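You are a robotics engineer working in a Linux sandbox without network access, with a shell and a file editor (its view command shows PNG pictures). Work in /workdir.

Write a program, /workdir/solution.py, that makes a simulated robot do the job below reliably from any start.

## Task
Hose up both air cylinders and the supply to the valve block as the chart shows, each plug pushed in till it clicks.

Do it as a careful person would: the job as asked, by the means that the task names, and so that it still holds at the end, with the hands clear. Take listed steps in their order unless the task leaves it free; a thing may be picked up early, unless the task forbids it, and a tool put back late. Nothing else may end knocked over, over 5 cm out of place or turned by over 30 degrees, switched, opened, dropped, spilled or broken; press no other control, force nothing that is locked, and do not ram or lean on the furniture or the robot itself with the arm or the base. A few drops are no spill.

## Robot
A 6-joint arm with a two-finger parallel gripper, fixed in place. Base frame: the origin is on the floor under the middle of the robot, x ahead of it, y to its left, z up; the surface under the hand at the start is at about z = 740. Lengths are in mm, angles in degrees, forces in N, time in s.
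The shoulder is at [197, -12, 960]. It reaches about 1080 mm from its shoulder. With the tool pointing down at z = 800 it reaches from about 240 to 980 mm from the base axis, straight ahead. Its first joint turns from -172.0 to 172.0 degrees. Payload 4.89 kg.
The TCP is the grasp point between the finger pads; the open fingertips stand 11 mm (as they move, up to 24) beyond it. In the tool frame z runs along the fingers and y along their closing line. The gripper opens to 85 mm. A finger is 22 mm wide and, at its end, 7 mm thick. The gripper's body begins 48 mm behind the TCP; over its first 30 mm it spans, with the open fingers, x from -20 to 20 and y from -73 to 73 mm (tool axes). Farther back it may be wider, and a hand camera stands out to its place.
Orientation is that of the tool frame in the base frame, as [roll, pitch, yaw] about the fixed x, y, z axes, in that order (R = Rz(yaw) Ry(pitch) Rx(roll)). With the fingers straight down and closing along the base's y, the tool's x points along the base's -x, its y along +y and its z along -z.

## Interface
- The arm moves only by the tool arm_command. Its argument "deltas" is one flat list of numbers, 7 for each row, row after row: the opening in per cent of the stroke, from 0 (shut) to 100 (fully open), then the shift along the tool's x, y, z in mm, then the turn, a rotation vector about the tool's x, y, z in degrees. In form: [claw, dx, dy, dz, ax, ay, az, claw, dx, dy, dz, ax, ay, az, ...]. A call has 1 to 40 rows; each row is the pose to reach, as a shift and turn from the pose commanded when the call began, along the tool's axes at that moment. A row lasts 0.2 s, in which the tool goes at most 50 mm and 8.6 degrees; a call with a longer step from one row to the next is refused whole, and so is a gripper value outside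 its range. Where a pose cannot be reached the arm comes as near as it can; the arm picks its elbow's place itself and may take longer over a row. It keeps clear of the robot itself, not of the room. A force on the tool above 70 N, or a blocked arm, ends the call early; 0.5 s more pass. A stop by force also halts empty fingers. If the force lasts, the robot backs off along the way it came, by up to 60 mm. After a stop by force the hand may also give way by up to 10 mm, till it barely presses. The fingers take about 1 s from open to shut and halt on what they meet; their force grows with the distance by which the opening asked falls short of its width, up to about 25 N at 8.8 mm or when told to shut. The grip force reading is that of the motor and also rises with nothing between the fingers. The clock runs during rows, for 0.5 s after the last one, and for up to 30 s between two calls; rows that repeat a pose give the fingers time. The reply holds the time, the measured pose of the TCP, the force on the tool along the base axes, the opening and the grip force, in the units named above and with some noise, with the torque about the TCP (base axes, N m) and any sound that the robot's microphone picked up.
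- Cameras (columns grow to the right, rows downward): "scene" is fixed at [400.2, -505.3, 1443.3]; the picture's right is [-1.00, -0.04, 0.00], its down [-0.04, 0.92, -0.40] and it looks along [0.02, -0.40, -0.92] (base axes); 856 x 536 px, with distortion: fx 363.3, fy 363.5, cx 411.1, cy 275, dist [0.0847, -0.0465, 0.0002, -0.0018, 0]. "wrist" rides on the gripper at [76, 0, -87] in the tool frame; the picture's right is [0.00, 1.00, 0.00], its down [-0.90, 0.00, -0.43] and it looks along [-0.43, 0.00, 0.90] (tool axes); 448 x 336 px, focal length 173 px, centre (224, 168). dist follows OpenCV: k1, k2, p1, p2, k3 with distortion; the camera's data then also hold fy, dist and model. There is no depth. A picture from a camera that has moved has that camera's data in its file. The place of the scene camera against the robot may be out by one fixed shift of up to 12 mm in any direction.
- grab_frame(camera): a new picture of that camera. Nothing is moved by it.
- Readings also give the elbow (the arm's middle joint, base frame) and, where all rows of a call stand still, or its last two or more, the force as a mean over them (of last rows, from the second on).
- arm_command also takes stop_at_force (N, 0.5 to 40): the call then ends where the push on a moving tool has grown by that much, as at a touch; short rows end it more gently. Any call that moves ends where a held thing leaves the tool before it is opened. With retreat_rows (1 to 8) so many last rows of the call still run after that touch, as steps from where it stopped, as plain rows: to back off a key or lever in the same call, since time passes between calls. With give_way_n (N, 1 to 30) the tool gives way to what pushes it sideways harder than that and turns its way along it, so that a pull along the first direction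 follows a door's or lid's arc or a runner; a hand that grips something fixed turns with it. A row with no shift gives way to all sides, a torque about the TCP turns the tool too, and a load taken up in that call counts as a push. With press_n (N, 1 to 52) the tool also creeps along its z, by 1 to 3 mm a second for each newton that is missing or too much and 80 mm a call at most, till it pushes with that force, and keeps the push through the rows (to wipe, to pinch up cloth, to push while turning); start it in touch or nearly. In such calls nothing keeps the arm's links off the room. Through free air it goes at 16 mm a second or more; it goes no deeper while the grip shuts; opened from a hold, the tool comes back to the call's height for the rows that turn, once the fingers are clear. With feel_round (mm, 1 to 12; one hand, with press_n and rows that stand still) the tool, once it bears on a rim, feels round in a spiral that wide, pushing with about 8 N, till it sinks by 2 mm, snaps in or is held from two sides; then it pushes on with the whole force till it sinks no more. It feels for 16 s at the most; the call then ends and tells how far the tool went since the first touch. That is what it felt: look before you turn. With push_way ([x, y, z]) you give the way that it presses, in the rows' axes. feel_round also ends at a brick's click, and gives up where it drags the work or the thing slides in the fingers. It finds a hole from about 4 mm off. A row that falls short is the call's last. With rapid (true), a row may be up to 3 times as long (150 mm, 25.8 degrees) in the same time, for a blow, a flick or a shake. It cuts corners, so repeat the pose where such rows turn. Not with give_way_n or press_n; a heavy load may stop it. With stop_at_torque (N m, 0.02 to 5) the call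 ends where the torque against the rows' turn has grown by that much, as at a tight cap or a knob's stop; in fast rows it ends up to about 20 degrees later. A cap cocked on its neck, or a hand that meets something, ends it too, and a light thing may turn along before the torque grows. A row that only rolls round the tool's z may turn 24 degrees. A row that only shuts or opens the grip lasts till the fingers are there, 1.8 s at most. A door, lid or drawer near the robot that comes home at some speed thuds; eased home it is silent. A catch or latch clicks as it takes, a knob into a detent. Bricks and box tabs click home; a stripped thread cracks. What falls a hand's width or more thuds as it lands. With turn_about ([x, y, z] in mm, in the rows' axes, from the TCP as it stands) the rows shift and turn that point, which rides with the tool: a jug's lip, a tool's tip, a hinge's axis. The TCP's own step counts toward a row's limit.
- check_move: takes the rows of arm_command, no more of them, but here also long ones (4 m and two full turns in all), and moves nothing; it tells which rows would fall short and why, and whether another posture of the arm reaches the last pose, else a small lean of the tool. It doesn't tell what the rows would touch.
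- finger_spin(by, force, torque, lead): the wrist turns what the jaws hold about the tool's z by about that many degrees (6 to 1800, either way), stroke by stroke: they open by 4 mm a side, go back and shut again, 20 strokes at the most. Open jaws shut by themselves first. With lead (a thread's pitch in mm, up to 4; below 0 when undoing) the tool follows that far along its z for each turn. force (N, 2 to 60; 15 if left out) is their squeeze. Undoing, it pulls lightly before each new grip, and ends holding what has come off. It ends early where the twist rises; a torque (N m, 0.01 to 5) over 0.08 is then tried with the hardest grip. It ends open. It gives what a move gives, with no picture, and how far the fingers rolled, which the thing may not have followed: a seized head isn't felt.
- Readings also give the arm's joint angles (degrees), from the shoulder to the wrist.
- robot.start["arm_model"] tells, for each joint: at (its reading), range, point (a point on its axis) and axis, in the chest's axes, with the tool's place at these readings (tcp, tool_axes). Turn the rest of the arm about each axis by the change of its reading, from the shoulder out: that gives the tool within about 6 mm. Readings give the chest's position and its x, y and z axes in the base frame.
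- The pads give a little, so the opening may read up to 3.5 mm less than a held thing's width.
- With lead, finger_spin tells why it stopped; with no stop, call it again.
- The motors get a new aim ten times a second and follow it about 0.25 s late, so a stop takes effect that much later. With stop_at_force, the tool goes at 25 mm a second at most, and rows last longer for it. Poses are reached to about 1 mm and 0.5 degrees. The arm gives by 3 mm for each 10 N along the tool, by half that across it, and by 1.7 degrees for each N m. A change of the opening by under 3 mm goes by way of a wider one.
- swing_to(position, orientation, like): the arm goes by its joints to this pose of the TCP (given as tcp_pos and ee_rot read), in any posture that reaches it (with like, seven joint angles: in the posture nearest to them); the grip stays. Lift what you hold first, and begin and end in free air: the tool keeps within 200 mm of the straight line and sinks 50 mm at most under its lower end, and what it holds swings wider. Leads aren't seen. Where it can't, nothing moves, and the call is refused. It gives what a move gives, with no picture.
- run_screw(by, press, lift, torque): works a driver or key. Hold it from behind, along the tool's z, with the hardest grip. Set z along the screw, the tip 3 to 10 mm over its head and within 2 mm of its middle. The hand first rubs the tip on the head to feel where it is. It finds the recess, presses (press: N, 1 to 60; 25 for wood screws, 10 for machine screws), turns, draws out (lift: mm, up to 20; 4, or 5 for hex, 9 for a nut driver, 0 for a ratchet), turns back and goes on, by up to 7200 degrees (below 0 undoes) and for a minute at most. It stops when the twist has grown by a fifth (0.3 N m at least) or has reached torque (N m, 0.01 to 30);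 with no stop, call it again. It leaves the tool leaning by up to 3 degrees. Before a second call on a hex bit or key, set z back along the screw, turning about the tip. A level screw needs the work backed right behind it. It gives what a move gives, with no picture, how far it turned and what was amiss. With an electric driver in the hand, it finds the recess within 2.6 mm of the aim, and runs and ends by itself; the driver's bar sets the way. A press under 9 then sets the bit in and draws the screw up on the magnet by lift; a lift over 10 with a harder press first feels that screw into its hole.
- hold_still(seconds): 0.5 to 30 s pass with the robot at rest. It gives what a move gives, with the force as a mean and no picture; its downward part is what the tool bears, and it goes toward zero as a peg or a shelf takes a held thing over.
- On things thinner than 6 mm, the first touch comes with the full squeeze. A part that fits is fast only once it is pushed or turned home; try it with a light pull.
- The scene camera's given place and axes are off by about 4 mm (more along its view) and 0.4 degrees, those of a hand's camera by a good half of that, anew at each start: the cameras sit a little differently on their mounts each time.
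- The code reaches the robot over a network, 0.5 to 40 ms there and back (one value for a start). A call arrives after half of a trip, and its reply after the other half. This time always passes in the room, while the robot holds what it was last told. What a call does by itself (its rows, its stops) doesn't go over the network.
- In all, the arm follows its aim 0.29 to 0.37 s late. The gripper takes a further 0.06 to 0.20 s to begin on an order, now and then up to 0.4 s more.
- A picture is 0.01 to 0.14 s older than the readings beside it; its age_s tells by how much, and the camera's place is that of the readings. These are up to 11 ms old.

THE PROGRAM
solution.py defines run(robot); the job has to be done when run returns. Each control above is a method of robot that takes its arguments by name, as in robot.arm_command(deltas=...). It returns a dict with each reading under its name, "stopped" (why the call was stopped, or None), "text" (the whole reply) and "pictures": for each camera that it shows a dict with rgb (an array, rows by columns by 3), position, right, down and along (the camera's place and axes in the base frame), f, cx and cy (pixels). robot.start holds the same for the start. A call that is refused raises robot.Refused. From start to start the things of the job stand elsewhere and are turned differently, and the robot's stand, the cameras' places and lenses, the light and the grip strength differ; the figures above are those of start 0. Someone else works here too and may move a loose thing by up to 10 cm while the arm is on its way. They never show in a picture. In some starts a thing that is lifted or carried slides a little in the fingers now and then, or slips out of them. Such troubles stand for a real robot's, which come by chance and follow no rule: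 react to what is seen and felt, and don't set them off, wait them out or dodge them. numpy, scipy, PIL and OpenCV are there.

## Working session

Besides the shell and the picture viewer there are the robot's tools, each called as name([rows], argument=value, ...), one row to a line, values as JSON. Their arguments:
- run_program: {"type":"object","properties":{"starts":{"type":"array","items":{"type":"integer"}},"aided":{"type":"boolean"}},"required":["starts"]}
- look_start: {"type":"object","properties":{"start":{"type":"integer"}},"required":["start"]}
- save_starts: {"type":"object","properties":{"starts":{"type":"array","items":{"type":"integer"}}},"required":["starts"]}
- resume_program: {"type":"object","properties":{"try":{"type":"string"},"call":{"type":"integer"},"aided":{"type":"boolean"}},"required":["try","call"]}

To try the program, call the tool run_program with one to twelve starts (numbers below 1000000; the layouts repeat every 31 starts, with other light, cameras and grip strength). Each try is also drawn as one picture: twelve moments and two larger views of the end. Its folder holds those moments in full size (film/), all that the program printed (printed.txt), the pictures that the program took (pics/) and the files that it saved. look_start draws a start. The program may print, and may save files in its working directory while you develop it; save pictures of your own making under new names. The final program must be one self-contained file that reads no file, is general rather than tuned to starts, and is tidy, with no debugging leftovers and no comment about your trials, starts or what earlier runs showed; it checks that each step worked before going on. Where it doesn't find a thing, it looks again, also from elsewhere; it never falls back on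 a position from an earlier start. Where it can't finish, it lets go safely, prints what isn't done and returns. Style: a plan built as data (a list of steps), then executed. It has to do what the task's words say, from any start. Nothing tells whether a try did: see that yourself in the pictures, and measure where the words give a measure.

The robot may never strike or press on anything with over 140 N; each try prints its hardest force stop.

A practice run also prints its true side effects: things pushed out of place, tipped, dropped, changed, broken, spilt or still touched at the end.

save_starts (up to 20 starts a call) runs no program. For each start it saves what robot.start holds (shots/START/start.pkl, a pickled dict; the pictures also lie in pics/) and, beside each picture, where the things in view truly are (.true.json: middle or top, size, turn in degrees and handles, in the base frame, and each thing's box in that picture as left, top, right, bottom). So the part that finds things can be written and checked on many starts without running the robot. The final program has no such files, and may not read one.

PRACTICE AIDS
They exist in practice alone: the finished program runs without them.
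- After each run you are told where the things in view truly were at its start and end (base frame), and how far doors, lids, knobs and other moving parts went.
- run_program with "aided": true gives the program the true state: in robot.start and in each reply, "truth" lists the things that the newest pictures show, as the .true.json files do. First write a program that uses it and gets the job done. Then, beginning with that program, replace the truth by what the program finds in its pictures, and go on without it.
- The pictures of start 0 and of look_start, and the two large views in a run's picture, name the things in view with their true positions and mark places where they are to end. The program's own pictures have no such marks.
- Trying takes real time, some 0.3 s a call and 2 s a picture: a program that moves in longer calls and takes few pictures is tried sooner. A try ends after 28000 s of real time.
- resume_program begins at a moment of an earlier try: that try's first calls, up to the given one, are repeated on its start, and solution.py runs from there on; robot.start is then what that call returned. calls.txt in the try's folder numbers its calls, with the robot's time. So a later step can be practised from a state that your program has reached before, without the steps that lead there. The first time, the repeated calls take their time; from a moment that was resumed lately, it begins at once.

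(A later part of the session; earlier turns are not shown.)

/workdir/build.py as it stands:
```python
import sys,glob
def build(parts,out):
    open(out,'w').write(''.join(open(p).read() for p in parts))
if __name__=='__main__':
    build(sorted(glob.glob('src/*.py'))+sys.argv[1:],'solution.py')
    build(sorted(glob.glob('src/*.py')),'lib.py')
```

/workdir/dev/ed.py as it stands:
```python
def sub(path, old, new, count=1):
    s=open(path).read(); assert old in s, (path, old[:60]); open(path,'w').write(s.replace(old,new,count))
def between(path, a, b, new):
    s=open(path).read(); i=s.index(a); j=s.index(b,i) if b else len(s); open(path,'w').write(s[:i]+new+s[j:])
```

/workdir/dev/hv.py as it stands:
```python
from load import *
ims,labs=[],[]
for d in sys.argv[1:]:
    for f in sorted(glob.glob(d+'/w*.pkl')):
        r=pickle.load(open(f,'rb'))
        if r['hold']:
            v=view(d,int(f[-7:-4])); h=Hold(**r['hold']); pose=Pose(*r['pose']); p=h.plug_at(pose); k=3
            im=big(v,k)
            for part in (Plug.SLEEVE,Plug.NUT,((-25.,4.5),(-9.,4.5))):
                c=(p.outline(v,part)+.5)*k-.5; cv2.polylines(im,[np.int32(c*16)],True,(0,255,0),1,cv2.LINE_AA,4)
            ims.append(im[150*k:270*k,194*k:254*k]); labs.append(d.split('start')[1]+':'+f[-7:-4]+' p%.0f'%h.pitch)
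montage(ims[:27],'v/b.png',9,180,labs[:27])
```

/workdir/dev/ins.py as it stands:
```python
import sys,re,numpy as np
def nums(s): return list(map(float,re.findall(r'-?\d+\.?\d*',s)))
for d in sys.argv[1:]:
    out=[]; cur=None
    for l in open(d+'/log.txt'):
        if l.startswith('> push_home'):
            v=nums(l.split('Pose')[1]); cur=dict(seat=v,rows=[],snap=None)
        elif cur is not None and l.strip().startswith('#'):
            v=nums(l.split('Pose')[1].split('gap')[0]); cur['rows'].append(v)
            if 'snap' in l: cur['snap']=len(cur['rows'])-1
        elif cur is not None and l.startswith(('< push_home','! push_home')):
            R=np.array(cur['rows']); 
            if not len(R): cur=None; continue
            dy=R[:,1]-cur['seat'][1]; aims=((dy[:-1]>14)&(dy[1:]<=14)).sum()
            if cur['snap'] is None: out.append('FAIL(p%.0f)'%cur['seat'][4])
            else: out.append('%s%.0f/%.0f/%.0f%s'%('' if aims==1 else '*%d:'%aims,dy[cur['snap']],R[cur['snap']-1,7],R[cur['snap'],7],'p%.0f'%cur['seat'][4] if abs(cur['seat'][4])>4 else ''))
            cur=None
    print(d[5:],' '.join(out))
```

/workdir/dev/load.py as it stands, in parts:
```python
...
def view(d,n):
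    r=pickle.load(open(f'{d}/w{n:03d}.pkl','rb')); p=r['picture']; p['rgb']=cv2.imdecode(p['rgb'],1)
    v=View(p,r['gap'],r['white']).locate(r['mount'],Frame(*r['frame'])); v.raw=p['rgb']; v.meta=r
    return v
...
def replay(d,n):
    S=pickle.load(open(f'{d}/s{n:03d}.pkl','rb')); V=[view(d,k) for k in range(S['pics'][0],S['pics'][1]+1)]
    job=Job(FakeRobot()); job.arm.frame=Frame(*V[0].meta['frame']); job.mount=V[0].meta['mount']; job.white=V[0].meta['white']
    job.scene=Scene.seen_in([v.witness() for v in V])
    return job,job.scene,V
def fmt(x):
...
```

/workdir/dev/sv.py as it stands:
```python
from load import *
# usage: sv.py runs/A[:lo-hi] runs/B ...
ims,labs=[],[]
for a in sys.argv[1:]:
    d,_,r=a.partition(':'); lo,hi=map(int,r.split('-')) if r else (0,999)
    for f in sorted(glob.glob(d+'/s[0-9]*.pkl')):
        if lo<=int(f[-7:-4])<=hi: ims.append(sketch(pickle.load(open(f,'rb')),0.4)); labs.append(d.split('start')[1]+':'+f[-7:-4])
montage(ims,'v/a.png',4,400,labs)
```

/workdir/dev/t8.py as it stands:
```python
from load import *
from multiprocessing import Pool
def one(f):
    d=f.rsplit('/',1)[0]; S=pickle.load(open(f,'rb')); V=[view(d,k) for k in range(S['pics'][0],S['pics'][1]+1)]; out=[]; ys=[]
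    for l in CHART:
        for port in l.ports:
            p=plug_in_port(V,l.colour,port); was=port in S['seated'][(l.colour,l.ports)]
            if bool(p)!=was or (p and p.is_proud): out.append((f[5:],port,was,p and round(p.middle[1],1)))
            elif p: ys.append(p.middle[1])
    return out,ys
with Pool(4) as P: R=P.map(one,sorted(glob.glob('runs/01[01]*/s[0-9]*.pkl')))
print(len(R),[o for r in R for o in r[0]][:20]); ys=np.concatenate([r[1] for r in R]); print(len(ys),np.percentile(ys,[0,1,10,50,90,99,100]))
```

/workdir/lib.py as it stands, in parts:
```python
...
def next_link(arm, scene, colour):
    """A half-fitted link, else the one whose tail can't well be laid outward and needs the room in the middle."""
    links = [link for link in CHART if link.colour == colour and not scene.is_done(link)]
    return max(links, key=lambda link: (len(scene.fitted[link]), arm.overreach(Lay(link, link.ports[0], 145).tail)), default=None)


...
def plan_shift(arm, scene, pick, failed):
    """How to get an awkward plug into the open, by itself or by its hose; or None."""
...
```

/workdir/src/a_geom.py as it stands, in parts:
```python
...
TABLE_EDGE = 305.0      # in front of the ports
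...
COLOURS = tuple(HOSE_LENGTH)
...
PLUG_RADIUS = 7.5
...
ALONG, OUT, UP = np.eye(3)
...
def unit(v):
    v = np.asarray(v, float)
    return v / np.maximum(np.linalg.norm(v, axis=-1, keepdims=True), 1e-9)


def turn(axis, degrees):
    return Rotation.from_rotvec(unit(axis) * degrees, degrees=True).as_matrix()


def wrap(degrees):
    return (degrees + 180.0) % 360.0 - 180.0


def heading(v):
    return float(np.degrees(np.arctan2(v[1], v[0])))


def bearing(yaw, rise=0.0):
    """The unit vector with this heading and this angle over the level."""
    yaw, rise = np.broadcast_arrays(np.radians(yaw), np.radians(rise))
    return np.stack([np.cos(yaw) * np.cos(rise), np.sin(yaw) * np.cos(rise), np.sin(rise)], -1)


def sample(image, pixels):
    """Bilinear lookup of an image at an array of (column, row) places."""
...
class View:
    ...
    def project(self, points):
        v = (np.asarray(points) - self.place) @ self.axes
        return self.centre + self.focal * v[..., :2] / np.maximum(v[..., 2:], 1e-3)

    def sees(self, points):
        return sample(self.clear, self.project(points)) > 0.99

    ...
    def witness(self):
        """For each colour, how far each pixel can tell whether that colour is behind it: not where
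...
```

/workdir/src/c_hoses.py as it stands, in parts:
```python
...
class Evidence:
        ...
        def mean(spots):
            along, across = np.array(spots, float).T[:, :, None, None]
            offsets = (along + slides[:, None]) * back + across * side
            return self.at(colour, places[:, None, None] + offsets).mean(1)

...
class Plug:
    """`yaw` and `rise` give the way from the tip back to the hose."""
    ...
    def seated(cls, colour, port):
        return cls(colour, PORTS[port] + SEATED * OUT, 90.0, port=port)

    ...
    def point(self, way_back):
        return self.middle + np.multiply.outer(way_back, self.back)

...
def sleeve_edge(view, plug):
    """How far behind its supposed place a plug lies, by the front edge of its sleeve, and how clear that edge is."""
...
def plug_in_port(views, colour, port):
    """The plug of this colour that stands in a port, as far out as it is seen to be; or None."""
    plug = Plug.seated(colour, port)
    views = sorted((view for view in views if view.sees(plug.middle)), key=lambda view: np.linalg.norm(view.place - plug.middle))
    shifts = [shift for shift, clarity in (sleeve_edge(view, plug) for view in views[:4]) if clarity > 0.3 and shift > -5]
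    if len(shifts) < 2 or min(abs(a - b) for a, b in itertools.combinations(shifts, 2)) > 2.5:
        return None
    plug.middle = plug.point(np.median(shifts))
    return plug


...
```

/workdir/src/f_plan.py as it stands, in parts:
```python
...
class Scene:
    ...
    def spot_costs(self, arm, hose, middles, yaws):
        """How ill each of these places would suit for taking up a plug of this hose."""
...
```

View /workdir/v/b.png

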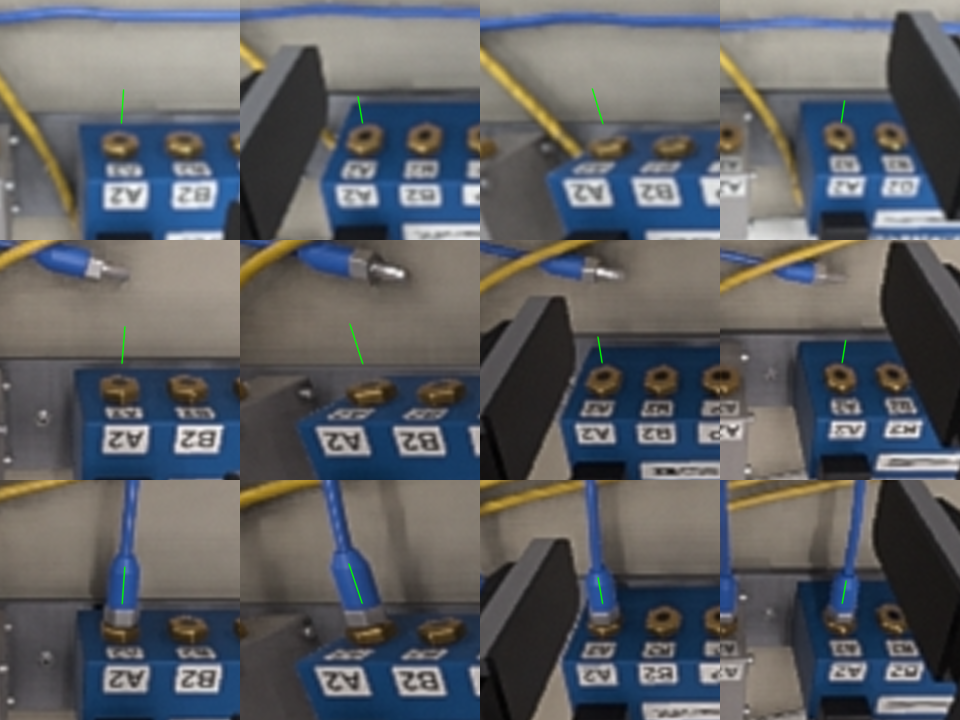

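```bash
cd /workdir && python3 - <<'EOF'
import sys; sys.path.insert(0,'dev')
from ed import *
sub('src/c_hoses.py','''    views = sorted((view for view in views if view.sees(plug.middle)), key=lambda view: np.linalg.norm(view.place - plug.middle))
    shifts''','''    sleeve = plug.point([6.0, 12, 18]) + PLUG_RADIUS * UP
    views = [view for view in views if sample(view.trust[colour], view.project(sleeve)).mean() > 0.8]
    views.sort(key=lambda view: np.linalg.norm(view.place - plug.middle))
    shifts''')
sub('dev/t8.py','V=[view(d,k) for','V=[view(d,k).witness() for'); sub('dev/t8.py','Pool(4)','Pool(2)')
EOF
python3 build.py && python3 dev/t8.py; cat > dev/t6.py <<'EOF'
from load import *
for a in sys.argv[1:]:
    d,n=a.split(':'); t=time.time(); job,sc,V=replay('runs/'+d,int(n)); t1=time.time()
    link=next(filter(None,(next_link(job.arm,sc,c) for c in COLOURS)))
    pick=(pick_second_end if sc.fitted[link] else pick_first_end)(job.arm,sc,link,[np.zeros(3)])
    print(a,link,fmt(pick),'t %.1f %.1f'%(t1-t,time.time()-t1))
    if pick and not pick.grip: t=time.time(); print('     ',fmt(plan_shift(job.arm,sc,pick,[])),'t %.1f'%(time.time()-t))
EOF
python3 dev/t6.py 010_start15:9 010_start15:44 010_start15:53 010_start10:9 010_start3:118 010_start19:92 010_start23:147 011_start10:70 010_start0:22 011_start19:135
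```

```text
166 [('010_start0/s163.pkl', 'valve A2', True, None), ('010_start0/s190.pkl', 'valve A2', True, None), ('010_start0/s199.pkl', 'valve A2', True, None), ('010_start0/s208.pkl', 'valve A2', True, None), ('010_start0/s217.pkl', 'valve A2', True, None), ('010_start10/s140.pkl', 'valve A1', True, None), ('010_start10/s164.pkl', 'valve A1', True, None), ('010_start15/s053.pkl', 'valve A1', True, None), ('010_start15/s089.pkl', 'valve A1', True, None), ('010_start15/s167.pkl', 'valve A1', True, None), ('010_start15/s176.pkl', 'valve A2', True, None), ('010_start15/s212.pkl', 'valve A1', True, None), ('010_start15/s230.pkl', 'valve A1', True, None), ('010_start19/s110.pkl', 'valve A1', True, None), ('010_start19/s110.pkl', 'valve A2', True, None), ('010_start19/s155.pkl', 'valve A2', True, None), ('010_start23/s165.pkl', 'valve A2', True, None), ('010_start23/s183.pkl', 'valve A2', True, None), ('010_start23/s201.pkl', 'valve A2', True, None), ('010_start23/s210.pkl', 'valve A2', True, None)]
674 [ 8.4  8.5  8.9  9.6 10.4 11.  11.6]
010_start15:9 the blue hose from valve A1 to cylinder A1 Pick(Plug(blue [-131.7  129.4    7.5] y206 r0.9 s0.98) cylinder A1 Grip(Pose[-142.4  124.1   24.7][206.5   0.    0. ] gap 27 cost 0 shove 0) lane 130) t 8.6 0.4
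010_start15:44 the blue hose from valve A2 to cylinder A2 Pick(Plug(blue [417.9  81.7   7.7] y189 r2.2 s0.98) valve A2 None lane 120) t 8.1 0.0
      Shift(Grip(Pose[271.2  58.6  26.2][  8.1 -10.    0. ] gap 18 cost 48 shove 0) w6 to Pose[133.3 174.3  26.2][  8.1 -10.    0. ]) t 0.2
010_start15:53 the blue hose from valve A1 to cylinder A1 Pick(Plug(blue [69.7 11.4 51.7] y92 r0.0 s0.00) valve A1 None lane None) t 8.7 0.0
      Shift(Grip(Pose[ 69.4 109.4  52. ][69.5  0.   0. ] gap 18 cost 0 shove 0) w6 to Pose[ 44.2 190.7  34. ][-26.8   0.    0. ]) t 1.1
010_start10:9 the blue hose from valve A2 to cylinder A2 Pick(Plug(blue [-79.9  81.1   7.7] y175 r2.5 s0.97) cylinder A2 Grip(Pose[-91.3  89.1  24.7][175.3   0.    0. ] gap 20 cost 24 shove 7) lane 170) t 8.2 0.5
010_start3:118 the yellow hose from valve B2 to cylinder B2 Pick(Plug(yellow [-108.   307.1  114.8] y44 r0.0 s0.00) cylinder B2 None lane None) t 6.7 0.0
      Shift(Grip(Pose[-36.1 289.4  26.4][92.3  0.   0. ] gap 18 cost 0 shove 0) w6 to Pose[-194.5  206.    26.4][175.1   0.    0. ]) t 0.0
010_start19:92 the yellow hose from valve B1 to cylinder B1 Pick(Plug(yellow [142.7 358.   95.4] y0 r0.0 s0.00) valve B1 None lane None) t 6.1 0.0
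      Shift(Grip(Pose[233.7 288.4  25.3][98.5  0.   0. ] gap 18 cost 0 shove 0) w6 to Pose[101.4 237.1  25.3][157.3   0.    0. ]) t 0.0
010_start23:147 the red hose from valve P to supply P Pick(Plug(red [ 93.4 340.9  87.2] y-12 r0.0 s0.00) valve P None lane None) t 4.2 0.0
      Shift(Grip(Pose[352.2 181.6  51.8][94. 10.  0.] gap 18 cost 10 shove 0) w6 to Pose[314.3 172.7  34. ][126.6  10.    0. ]) t 0.3
011_start10:70 the yellow hose from valve B2 to cylinder B2 Pick(Plug(yellow [-333.2  146.4    7. ] y3 r0.8 s0.97) cylinder B2 Grip(Pose[-314.   147.5   27. ][ 3.5 20.   0. ] gap 27 cost 29 shove 0) lane 180) t 6.0 0.3
010_start0:22 the blue hose from valve A1 to cylinder A1 Pick(Plug(blue [147.  324.8   4.1] y-88 r0.0 s0.00) valve A1 None lane None) t 6.3 0.0
      Shift(Grip(Pose[148.4 285.3  26.3][91.  0.  0.] gap 18 cost 0 shove 0) w6 to Pose[-35.8 160.5  26.3][190.   0.   0.]) t 0.0
011_start19:135 the red hose from valve P to supply P Pick(Plug(red [-165.9  161.     8.3] y13 r2.2 s0.97) valve P None lane None) t 4.4 0.0
      Shift(Grip(Pose[-53.8 181.6  25.4][8. 0. 0.] gap 18 cost 0 shove 0) w6 to Pose[-48.7 219.   25.4][-10.   0.   0.]) t 0.1
```

```bash
cd /workdir && python3 - <<'EOF'
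import sys; sys.path.insert(0,'dev')
from ed import *
between('src/c_hoses.py','def plug_in_port','def slopes','''def plug_in_port(views, colour, port):
    """The plug of this colour that stands in a port, as far out as it is seen to be; or None."""
    plug = Plug.seated(colour, port)
    views = sorted((view for view in views if view.sees(plug.middle)), key=lambda view: np.linalg.norm(view.place - plug.middle))
    pixels = [view.project(plug.point([12.0, 16, 20, 24])) for view in views]
    trust = np.array([sample(view.trust[colour], at) for view, at in zip(views, pixels)])
    tint = np.array([sample(view.tint[colour], at) for view, at in zip(views, pixels)])
    shifts = [shift for shift, clarity in (sleeve_edge(view, plug) for view in views[:4]) if clarity > 0.3 and shift > -5]
    if len(shifts) < 2 or (trust * tint).sum() < 0.6 * trust.sum():
        return None
    plug.middle = plug.point(np.median(shifts))
    return plug


''')
between('src/f_plan.py','''            yaws = [np.degrees(np.arctan2(*(curves''','''        costs += grips[0].cost''','''            places, backs = curves[:, at], unit(curves[:, at - 2] - curves[:, at])
            yaws = np.degrees(np.arctan2(backs[:, 1], backs[:, 0]))
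            turns = wrap(yaws - yaw)
            costs = scene.spot_costs(arm, hose, places - way_back * backs, yaws)
        else:
            ways, lengths, turns = (v.ravel() for v in np.meshgrid(
                np.arange(0, 360, 20.0), (35, 60, 90, 130, 180), (0, -20, 20, -45, 45)))
            shifts = bearing(ways) * lengths[:, None]
            places = point + shifts
            near_ends, far_ends = (places + np.hypot(*offset[:2]) * bearing(heading(offset) + turns)
                                   for offset in (plug.middle - point, anchor.middle - point))
            costs = (scene.spot_costs(arm, hose, near_ends, plug.yaw + turns) + 0.15 * lengths + 0.3 * np.abs(turns)
                     + (0.0 if on_plug else 0.6) * np.maximum(0, -shifts @ bearing(yaw))
                     + 2 * np.maximum(0, far_ends[:, 1] - (TABLE_EDGE - 45)))
''')
EOF
python3 build.py && python3 dev/t8.py; python3 dev/t6.py 010_start15:53 010_start3:118 010_start19:92 010_start23:147 010_start0:22 | cut -c1-200
```

```text
166 []
702 [ 8.2  8.5  8.9  9.6 10.5 11.1 12. ]
010_start15:53 the blue hose from valve A2 to cylinder A2 Pick(Plug(blue [418.   81.6   7.3] y189 r0.4 s0.98) valve A2 None lane 120) t 5.9 0.0
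      Shift(Grip(Pose[309.8  62.8  27. ][187.8  20.    0. ] gap 18 cost 62 shove 0) w6 to Pose[171.9 178.5  27. ][187.8  20.    0. ]) t 0.1
010_start3:118 the yellow hose from valve B2 to cylinder B2 Pick(Plug(yellow [-108.6  306.6  114.9] y44 r0.0 s0.00) cylinder B2 None lane None) t 5.5 0.0
      Shift(Grip(Pose[-36.6 274.6  26.6][92.  0.  0.] gap 18 cost 0 shove 0) w6 to Pose[-201.7  161.4   26.6][194.7   0.    0. ]) t 0.1
010_start19:92 the yellow hose from valve B1 to cylinder B1 Pick(Plug(yellow [142.7 358.   95.4] y0 r0.0 s0.00) valve B1 None lane None) t 5.5 0.0
      Shift(Grip(Pose[233.7 288.4  25.3][98.5  0.   0. ] gap 18 cost 0 shove 0) w6 to Pose[ 59.8 192.8  25.3][160.   0.   0.]) t 0.0
010_start23:147 the red hose from valve P to supply P Pick(Plug(red [ 93.4 340.9  87.2] y-12 r0.0 s0.00) valve P None lane None) t 4.0 0.0
      Shift(Grip(Pose[342.  278.7  25.9][90.  0.  0.] gap 18 cost 0 shove 0) w6 to Pose[198.6 191.9  25.9][170.   0.   0.]) t 0.1
010_start0:22 the blue hose from valve A1 to cylinder A1 Pick(Plug(blue [147.  325.2   4.1] y-88 r0.0 s0.00) valve A1 None lane None) t 6.8 0.0
      Shift(Grip(Pose[148.4 285.7  26.3][91.  0.  0.] gap 18 cost 0 shove 0) w6 to Pose[-35.8 160.8  26.3][190.   0.   0.]) t 0.1
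```

```bash
cd /workdir
python3 build.py dev/dbg.py && python3 -c "import solution" && rm -f log.txt
```

```text
(no output)
```

run_program(starts=[124,125,127,128,130,131,134,135])

```text
start 124: the program ran to its end; ended at 1010 s after 578 calls; force stops 0; side effects: none; picture: runs/012_start124/film.png
truly, at the start (base frame, mm): red air hose middle [568.0, -347.0, 743.0]; red hose plug middle [883.0, -351.0, 747.0], turned 1.0 degrees; red hose plug middle [253.0, -343.0, 747.0], turned 1.0 degrees; yellow air hose middle [605.0, -377.0, 744.0]; yellow hose plug middle [834.0, -387.0, 747.0], turned 0.0 degrees; yellow hose plug middle [375.0, -367.0, 747.0], turned 0.0 degrees; yellow air hose middle [492.0, -470.0, 744.0]; yellow hose plug middle [717.0, -438.0, 747.0], turned 4.0 degrees; yellow hose plug middle [284.0, -559.0, 747.0], turned 43.0 degrees; blue air hose middle [699.0, -534.0, 744.0]; blue hose plug middle [859.0, -518.0, 747.0], turned 5.0 degrees; blue hose plug middle [540.0, -550.0, 747.0], turned 5.0 degrees; blue air hose middle [230.0, -596.0, 798.0]; blue hose plug middle [336.0, -688.0, 760.0], turned -22.0 degrees; blue hose plug middle [117.0, -501.0, 752.0], turned -76.0 degrees
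truly, at the end (base frame, mm): red air hose middle [682.0, -428.0, 761.0]; red hose plug middle [860.0, -568.0, 787.0], turned 0.0 degrees; red hose plug middle [500.0, -568.0, 787.0], turned 159.0 degrees; yellow air hose middle [364.0, -454.0, 766.0]; yellow hose plug middle [262.0, -566.0, 787.0], turned -6.0 degrees; yellow hose plug middle [466.0, -568.0, 787.0], turned 7.0 degrees; yellow air hose middle [636.0, -455.0, 763.0]; yellow hose plug middle [738.0, -567.0, 787.0], turned -171.0 degrees; yellow hose plug middle [534.0, -568.0, 787.0], turned 178.0 degrees; blue air hose middle [394.0, -480.0, 778.0]; blue hose plug middle [432.0, -567.0, 787.0], turned -139.0 degrees; blue hose plug middle [358.0, -568.0, 787.0], turned 171.0 degrees; blue air hose middle [606.0, -480.0, 785.0]; blue hose plug middle [642.0, -568.0, 787.0], turned 1.0 degrees; blue hose plug middle [568.0, -568.0, 787.0], turned -1.0 degrees
All five hoses are plugged in at both ends.
wall 954 cpu 104 pics 170 ['shift', 'y:the hose is caught']

start 125: the program ran to its end; ended at 1585 s after 945 calls; force stops 0; side effects: none; picture: runs/012_start125/film.png
truly, at the start (base frame, mm): red air hose middle [472.0, -425.0, 745.0]; red hose plug middle [772.0, -512.0, 748.0], turned 153.0 degrees; red hose plug middle [162.0, -375.0, 747.0], turned -9.0 degrees; yellow air hose middle [619.0, -468.0, 744.0]; yellow hose plug middle [849.0, -476.0, 747.0], turned 2.0 degrees; yellow hose plug middle [392.0, -438.0, 747.0], turned -10.0 degrees; yellow air hose middle [401.0, -455.0, 744.0]; yellow hose plug middle [625.0, -504.0, 747.0], turned -19.0 degrees; yellow hose plug middle [174.0, -420.0, 747.0], turned -7.0 degrees; blue air hose middle [683.0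, -597.0, 744.0]; blue hose plug middle [843.0, -603.0, 747.0], turned -3.0 degrees; blue hose plug middle [523.0, -590.0, 747.0], turned -3.0 degrees; blue air hose middle [377.0, -530.0, 744.0]; blue hose plug middle [537.0, -540.0, 747.0], turned -4.0 degrees; blue hose plug middle [218.0, -521.0, 747.0], turned -4.0 degrees
truly, at the end (base frame, mm): red air hose middle [681.0, -479.0, 761.0]; red hose plug middle [860.0, -618.0, 787.0], turned -1.0 degrees; red hose plug middle [500.0, -618.0, 787.0], turned -1.0 degrees; yellow air hose middle [637.0, -505.0, 767.0]; yellow hose plug middle [738.0, -618.0, 787.0], turned -15.0 degrees; yellow hose plug middle [534.0, -618.0, 787.0], turned 168.0 degrees; yellow air hose middle [364.0, -505.0, 764.0]; yellow hose plug middle [466.0, -618.0, 786.0], turned -166.0 degrees; yellow hose plug middle [262.0, -618.0, 787.0], turned 169.0 degrees; blue air hose middle [395.0, -529.0, 781.0]; blue hose plug middle [358.0, -617.0, 787.0], turned 5.0 degrees; blue hose plug middle [432.0, -617.0, 787.0], turned 1.0 degrees; blue air hose middle [604.0, -529.0, 780.0]; blue hose plug middle [642.0, -616.0, 787.0], turned -170.0 degrees; blue hose plug middle [568.0, -618.0, 787.0], turned -141.0 degrees
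Could not fit the yellow hoses (the yellow hose from valve B2 to cylinder B2: there is no place to take hold of the hose).
All five hoses are plugged in at both ends.
wall 1463 cpu 225 pics 298 ['b:something is in the fing', 'shift', 'press_again', 'b:the plug did not go in', 'y:it slipped out of the fi', 'y:something is in the fing', 'y:something is in the fing', 'shift', 'y:there is no place to tak', 'shift', 'y:the fingers did not clos', 'shift', 'y:something is in the fing', 'shift', 'y:there is no place to tak', 'shift', 'y:there is no place to tak', 'shift', 'y:something is in the fing', 'shift', 'y:there is no place to tak']

start 127: the program ran to its end; ended at 942 s after 512 calls; force stops 0; side effects: none; picture: runs/012_start127/film.png
truly, at the start (base frame, mm): red air hose middle [632.0, -405.0, 743.0]; red hose plug middle [946.0, -426.0, 747.0], turned -2.0 degrees; red hose plug middle [317.0, -383.0, 747.0], turned -2.0 degrees; yellow air hose middle [569.0, -482.0, 747.0]; yellow hose plug middle [794.0, -440.0, 748.0], turned 98.0 degrees; yellow hose plug middle [356.0, -564.0, 748.0], turned -63.0 degrees; yellow air hose middle [450.0, -460.0, 746.0]; yellow hose plug middle [673.0, -438.0, 748.0], turned 85.0 degrees; yellow hose plug middle [250.0, -560.0, 748.0], turned -54.0 degrees; blue air hose middle [661.0, -509.0, 745.0]; blue hose plug middle [820.0, -494.0, 749.0], turned 104.0 degrees; blue hose plug middle [501.0, -521.0, 749.0], turned -96.0 degrees; blue air hose middle [308.0, -499.0, 744.0]; blue hose plug middle [466.0, -526.0, 748.0], turned 39.0 degrees; blue hose plug middle [149.0, -487.0, 747.0], turned -4.0 degrees
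truly, at the end (base frame, mm): red air hose middle [733.0, -429.0, 760.0]; red hose plug middle [550.0, -568.0, 786.0], turned -172.0 degrees; red hose plug middle [910.0, -568.0, 787.0], turned 178.0 degrees; yellow air hose middle [686.0, -455.0, 770.0]; yellow hose plug middle [788.0, -568.0, 787.0], turned 1.0 degrees; yellow hose plug middle [584.0, -568.0, 787.0], turned -1.0 degrees; yellow air hose middle [414.0, -456.0, 766.0]; yellow hose plug middle [516.0, -568.0, 787.0], turned -1.0 degrees; yellow hose plug middle [312.0, -568.0, 787.0], turned 0.0 degrees; blue air hose middle [443.0, -479.0, 785.0]; blue hose plug middle [482.0, -568.0, 787.0], turned 0.0 degrees; blue hose plug middle [408.0, -567.0, 787.0], turned 0.0 degrees; blue air hose middle [658.0, -479.0, 780.0]; blue hose plug middle [692.0, -568.0, 787.0], turned 2.0 degrees; blue hose plug middle [618.0, -567.0, 787.0], turned 7.0 degrees
All five hoses are plugged in at both ends.
wall 878 cpu 89 pics 148

start 128: the program ran to its end; ended at 1480 s after 906 calls; force stops 0; side effects: none; picture: runs/012_start128/film.png
truly, at the start (base frame, mm): red air hose middle [496.0, -418.0, 743.0]; red hose plug middle [809.0, -452.0, 747.0], turned -5.0 degrees; red hose plug middle [183.0, -385.0, 747.0], turned 0.0 degrees; yellow air hose middle [540.0, -397.0, 746.0]; yellow hose plug middle [770.0, -387.0, 747.0], turned 5.0 degrees; yellow hose plug middle [313.0, -429.0, 748.0], turned -166.0 degrees; yellow air hose middle [547.0, -491.0, 744.0]; yellow hose plug middle [776.0, -517.0, 747.0], turned -2.0 degrees; yellow hose plug middle [319.0, -466.0, 747.0], turned -4.0 degrees; blue air hose middle [730.0, -482.0, 744.0]; blue hose plug middle [888.0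, -508.0, 747.0], turned -10.0 degrees; blue hose plug middle [573.0, -457.0, 747.0], turned -8.0 degrees; blue air hose middle [393.0, -522.0, 744.0]; blue hose plug middle [553.0, -512.0, 747.0], turned 2.0 degrees; blue hose plug middle [234.0, -531.0, 747.0], turned 5.0 degrees
truly, at the end (base frame, mm): red air hose middle [838.0, -329.0, 691.0]; red hose plug middle [818.0, -237.0, 444.0], turned -134.0 degrees; red hose plug middle [909.0, -568.0, 787.0], turned -178.0 degrees; yellow air hose middle [687.0, -455.0, 766.0]; yellow hose plug middle [788.0, -568.0, 787.0], turned -1.0 degrees; yellow hose plug middle [584.0, -568.0, 787.0], turned 6.0 degrees; yellow air hose middle [414.0, -456.0, 765.0]; yellow hose plug middle [516.0, -568.0, 787.0], turned -171.0 degrees; yellow hose plug middle [312.0, -568.0, 787.0], turned 80.0 degrees; blue air hose middle [657.0, -479.0, 779.0]; blue hose plug middle [692.0, -567.0, 787.0], turned 177.0 degrees; blue hose plug middle [618.0, -567.0, 787.0], turned 170.0 degrees; blue air hose middle [447.0, -480.0, 779.0]; blue hose plug middle [482.0, -567.0, 787.0], turned -173.0 degrees; blue hose plug middle [408.0, -568.0, 787.0], turned -112.0 degrees
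Could not fit the red hoses (the red hose from valve P to supply P: the fingers did not close on the right thing).
Could not make good the red hoses (the red hose from valve P to supply P: the fingers did not close on the right thing).
Not done: the red hose from valve P to supply P
wall 1244 cpu 182 pics 298 ['r:no plug of that hose is ', 'shift', 'r:the fingers did not clos', 'shift', 'r:the fingers did not clos', 'shift', 'r:the fingers did not clos', 'shift', 'r:the fingers did not clos', 'shift', 'shift', 'shift', 'shift', 'r:the fingers did not clos', 'r:no plug of that hose is ', 'shift', 'r:the fingers did not clos', 'shift', 'shift', 'r:the fingers did not clos', 'shift', 'shift', 'shift', 'shift', 'shift']

start 130: the program ran to its end; ended at 921 s after 531 calls; force stops 0; side effects: none; picture: runs/012_start130/film.png
truly, at the start (base frame, mm): red air hose middle [550.0, -391.0, 743.0]; red hose plug middle [864.0, -380.0, 747.0], turned 3.0 degrees; red hose plug middle [235.0, -391.0, 747.0], turned -10.0 degrees; yellow air hose middle [586.0, -343.0, 744.0]; yellow hose plug middle [814.0, -334.0, 747.0], turned 8.0 degrees; yellow hose plug middle [362.0, -305.0, 747.0], turned -22.0 degrees; yellow air hose middle [373.0, -539.0, 744.0]; yellow hose plug middle [603.0, -531.0, 747.0], turned 5.0 degrees; yellow hose plug middle [143.0, -548.0, 747.0], turned 3.0 degrees; blue air hose middle [692.0, -510.0, 744.0]; blue hose plug middle [852.0, -517.0, 747.0], turned -3.0 degrees; blue hose plug middle [532.0, -503.0, 747.0], turned -2.0 degrees; blue air hose middle [321.0, -435.0, 744.0]; blue hose plug middle [479.0, -459.0, 747.0], turned -9.0 degrees; blue hose plug middle [163.0, -411.0, 747.0], turned -9.0 degrees
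truly, at the end (base frame, mm): red air hose middle [632.0, -429.0, 761.0]; red hose plug middle [810.0, -568.0, 787.0], turned -3.0 degrees; red hose plug middle [450.0, -568.0, 787.0], turned 173.0 degrees; yellow air hose middle [314.0, -455.0, 766.0]; yellow hose plug middle [416.0, -568.0, 787.0], turned -168.0 degrees; yellow hose plug middle [212.0, -568.0, 787.0], turned -62.0 degrees; yellow air hose middle [587.0, -457.0, 762.0]; yellow hose plug middle [484.0, -568.0, 787.0], turned -11.0 degrees; yellow hose plug middle [688.0, -568.0, 787.0], turned 130.0 degrees; blue air hose middle [557.0, -480.0, 779.0]; blue hose plug middle [592.0, -568.0, 787.0], turned -169.0 degrees; blue hose plug middle [518.0, -568.0, 787.0], turned 46.0 degrees; blue air hose middle [347.0, -480.0, 780.0]; blue hose plug middle [382.0, -568.0, 787.0], turned 176.0 degrees; blue hose plug middle [308.0, -568.0, 787.0], turned 149.0 degrees
All five hoses are plugged in at both ends.
wall 871 cpu 94 pics 159 ['b:something is in the fing']

start 131: the program ran to its end; ended at 1826 s after 1171 calls; force stops 0; side effects: none; picture: runs/012_start131/film.png
truly, at the start (base frame, mm): red air hose middle [363.0, -345.0, 745.0]; red hose plug middle [671.0, -399.0, 747.0], turned -164.0 degrees; red hose plug middle [54.0, -354.0, 747.0], turned 23.0 degrees; yellow air hose middle [467.0, -371.0, 744.0]; yellow hose plug middle [695.0, -338.0, 747.0], turned 3.0 degrees; yellow hose plug middle [240.0, -404.0, 747.0], turned 6.0 degrees; yellow air hose middle [285.0, -482.0, 744.0]; yellow hose plug middle [515.0, -488.0, 747.0], turned 1.0 degrees; yellow hose plug middle [55.0, -477.0, 747.0], turned 0.0 degrees; blue air hose middle [649.0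, -414.0, 744.0]; blue hose plug middle [808.0, -396.0, 747.0], turned 9.0 degrees; blue hose plug middle [490.0, -428.0, 747.0], turned 6.0 degrees; blue air hose middle [185.0, -519.0, 744.0]; blue hose plug middle [344.0, -502.0, 747.0], turned 5.0 degrees; blue hose plug middle [26.0, -535.0, 747.0], turned 6.0 degrees
truly, at the end (base frame, mm): red air hose middle [761.0, -278.0, 681.0]; red hose plug middle [754.0, -192.0, 427.0], turned -174.0 degrees; red hose plug middle [810.0, -518.0, 787.0], turned 3.0 degrees; yellow air hose middle [314.0, -406.0, 767.0]; yellow hose plug middle [416.0, -518.0, 787.0], turned -1.0 degrees; yellow hose plug middle [212.0, -518.0, 787.0], turned 0.0 degrees; yellow air hose middle [587.0, -405.0, 765.0]; yellow hose plug middle [484.0, -517.0, 787.0], turned -5.0 degrees; yellow hose plug middle [688.0, -518.0, 787.0], turned 18.0 degrees; blue air hose middle [347.0, -429.0, 778.0]; blue hose plug middle [382.0, -517.0, 787.0], turned -175.0 degrees; blue hose plug middle [308.0, -517.0, 787.0], turned 8.0 degrees; blue air hose middle [557.0, -429.0, 778.0]; blue hose plug middle [592.0, -517.0, 787.0], turned -170.0 degrees; blue hose plug middle [518.0, -518.0, 787.0], turned 14.0 degrees
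Could not fit the red hoses (the red hose from valve P to supply P: the fingers did not close on the right thing).
Could not make good the red hoses (the red hose from valve P to supply P: the fingers did not close on the right thing).
Not done: the red hose from valve P to supply P
wall 1669 cpu 238 pics 387 ['b:something is in the fing', 'b:something is in the fing', 'b:the fingers did not clos', 'b:something is in the fing', 'b:the fingers did not clos', 'b:something is in the fing', 'shift', 'shift', 'r:no plug of that hose is ', 'shift', 'shift', 'shift', 'shift', 'shift', 'shift', 'shift', 'r:the fingers did not clos', 'shift', 'r:no plug of that hose is ', 'shift', 'shift', 'shift', 'shift', 'shift', 'r:the fingers did not clos', 'shift', 'shift', 'shift']

start 134: the program ran to its end; ended at 1240 s after 726 calls; force stops 0; side effects: none; picture: runs/012_start134/film.png
truly, at the start (base frame, mm): red air hose middle [507.0, -353.0, 743.0]; red hose plug middle [819.0, -392.0, 747.0], turned -5.0 degrees; red hose plug middle [194.0, -314.0, 747.0], turned -5.0 degrees; yellow air hose middle [464.0, -520.0, 744.0]; yellow hose plug middle [694.0, -524.0, 747.0], turned -1.0 degrees; yellow hose plug middle [234.0, -511.0, 747.0], turned 2.0 degrees; yellow air hose middle [293.0, -438.0, 744.0]; yellow hose plug middle [523.0, -447.0, 747.0], turned 4.0 degrees; yellow hose plug middle [63.0, -430.0, 747.0], turned 1.0 degrees; blue air hose middle [638.0, -482.0, 744.0]; blue hose plug middle [797.0, -462.0, 747.0], turned 11.0 degrees; blue hose plug middle [479.0, -488.0, 747.0], turned -5.0 degrees; blue air hose middle [161.0, -483.0, 744.0]; blue hose plug middle [320.0, -496.0, 747.0], turned -6.0 degrees; blue hose plug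 middle [1.0, -469.0, 747.0], turned -4.0 degrees
truly, at the end (base frame, mm): red air hose middle [581.0, -427.0, 761.0]; red hose plug middle [760.0, -567.0, 787.0], turned -174.0 degrees; red hose plug middle [400.0, -567.0, 787.0], turned 172.0 degrees; yellow air hose middle [264.0, -455.0, 765.0]; yellow hose plug middle [162.0, -568.0, 787.0], turned -169.0 degrees; yellow hose plug middle [366.0, -567.0, 787.0], turned 3.0 degrees; yellow air hose middle [536.0, -456.0, 764.0]; yellow hose plug middle [638.0, -568.0, 787.0], turned -167.0 degrees; yellow hose plug middle [434.0, -568.0, 787.0], turned 46.0 degrees; blue air hose middle [297.0, -479.0, 779.0]; blue hose plug middle [332.0, -567.0, 787.0], turned 174.0 degrees; blue hose plug middle [258.0, -568.0, 787.0], turned 4.0 degrees; blue air hose middle [507.0, -480.0, 780.0]; blue hose plug middle [542.0, -568.0, 787.0], turned 178.0 degrees; blue hose plug middle [468.0, -568.0, 787.0], turned 111.0 degrees; hose chart middle [380.0, -776.0, 873.0], turned 180.0 degrees
All five hoses are plugged in at both ends.
wall 1155 cpu 104 pics 190 ['y:the plug did not go in', 'y:the plug did not go in']

start 135: the program ran to its end; ended at 838 s after 489 calls; force stops 0; side effects: none; picture: runs/012_start135/film.png
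truly, at the start (base frame, mm): red air hose middle [627.0, -276.0, 743.0]; red hose plug middle [942.0, -289.0, 747.0], turned 0.0 degrees; red hose plug middle [312.0, -263.0, 747.0], turned -1.0 degrees; yellow air hose middle [778.0, -355.0, 744.0]; yellow hose plug middle [1008.0, -350.0, 747.0], turned 8.0 degrees; yellow hose plug middle [548.0, -361.0, 747.0], turned 4.0 degrees; yellow air hose middle [586.0, -384.0, 744.0]; yellow hose plug middle [816.0, -379.0, 747.0], turned 8.0 degrees; yellow hose plug middle [356.0, -389.0, 747.0], turned 4.0 degrees; blue air hose middle [817.0, -418.0, 744.0]; blue hose plug middle [977.0, -402.0, 747.0], turned 5.0 degrees; blue hose plug middle [658.0, -434.0, 747.0], turned 5.0 degrees; blue air hose middle [427.0, -474.0, 744.0]; blue hose plug middle [586.0, -493.0, 747.0], turned -7.0 degrees; blue hose plug middle [268.0, -456.0, 747.0], turned -7.0 degrees
truly, at the end (base frame, mm): red air hose middle [783.0, -379.0, 761.0]; red hose plug middle [960.0, -517.0, 787.0], turned -1.0 degrees; red hose plug middle [600.0, -518.0, 787.0], turned 8.0 degrees; yellow air hose middle [464.0, -405.0, 766.0]; yellow hose plug middle [362.0, -517.0, 787.0], turned -5.0 degrees; yellow hose plug middle [566.0, -518.0, 787.0], turned 124.0 degrees; yellow air hose middle [737.0, -405.0, 766.0]; yellow hose plug middle [634.0, -518.0, 787.0], turned -83.0 degrees; yellow hose plug middle [838.0, -518.0, 787.0], turned 178.0 degrees; blue air hose middle [705.0, -430.0, 779.0]; blue hose plug middle [668.0, -517.0, 787.0], turned -20.0 degrees; blue hose plug middle [742.0, -518.0, 787.0], turned 97.0 degrees; blue air hose middle [497.0, -430.0, 780.0]; blue hose plug middle [532.0, -518.0, 787.0], turned 145.0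 degrees; blue hose plug middle [458.0, -518.0, 787.0], turned 101.0 degrees; hose chart middle [648.0, -722.0, 873.0], turned -179.0 degrees
All five hoses are plugged in at both ends.
wall 814 cpu 81 pics 147
```

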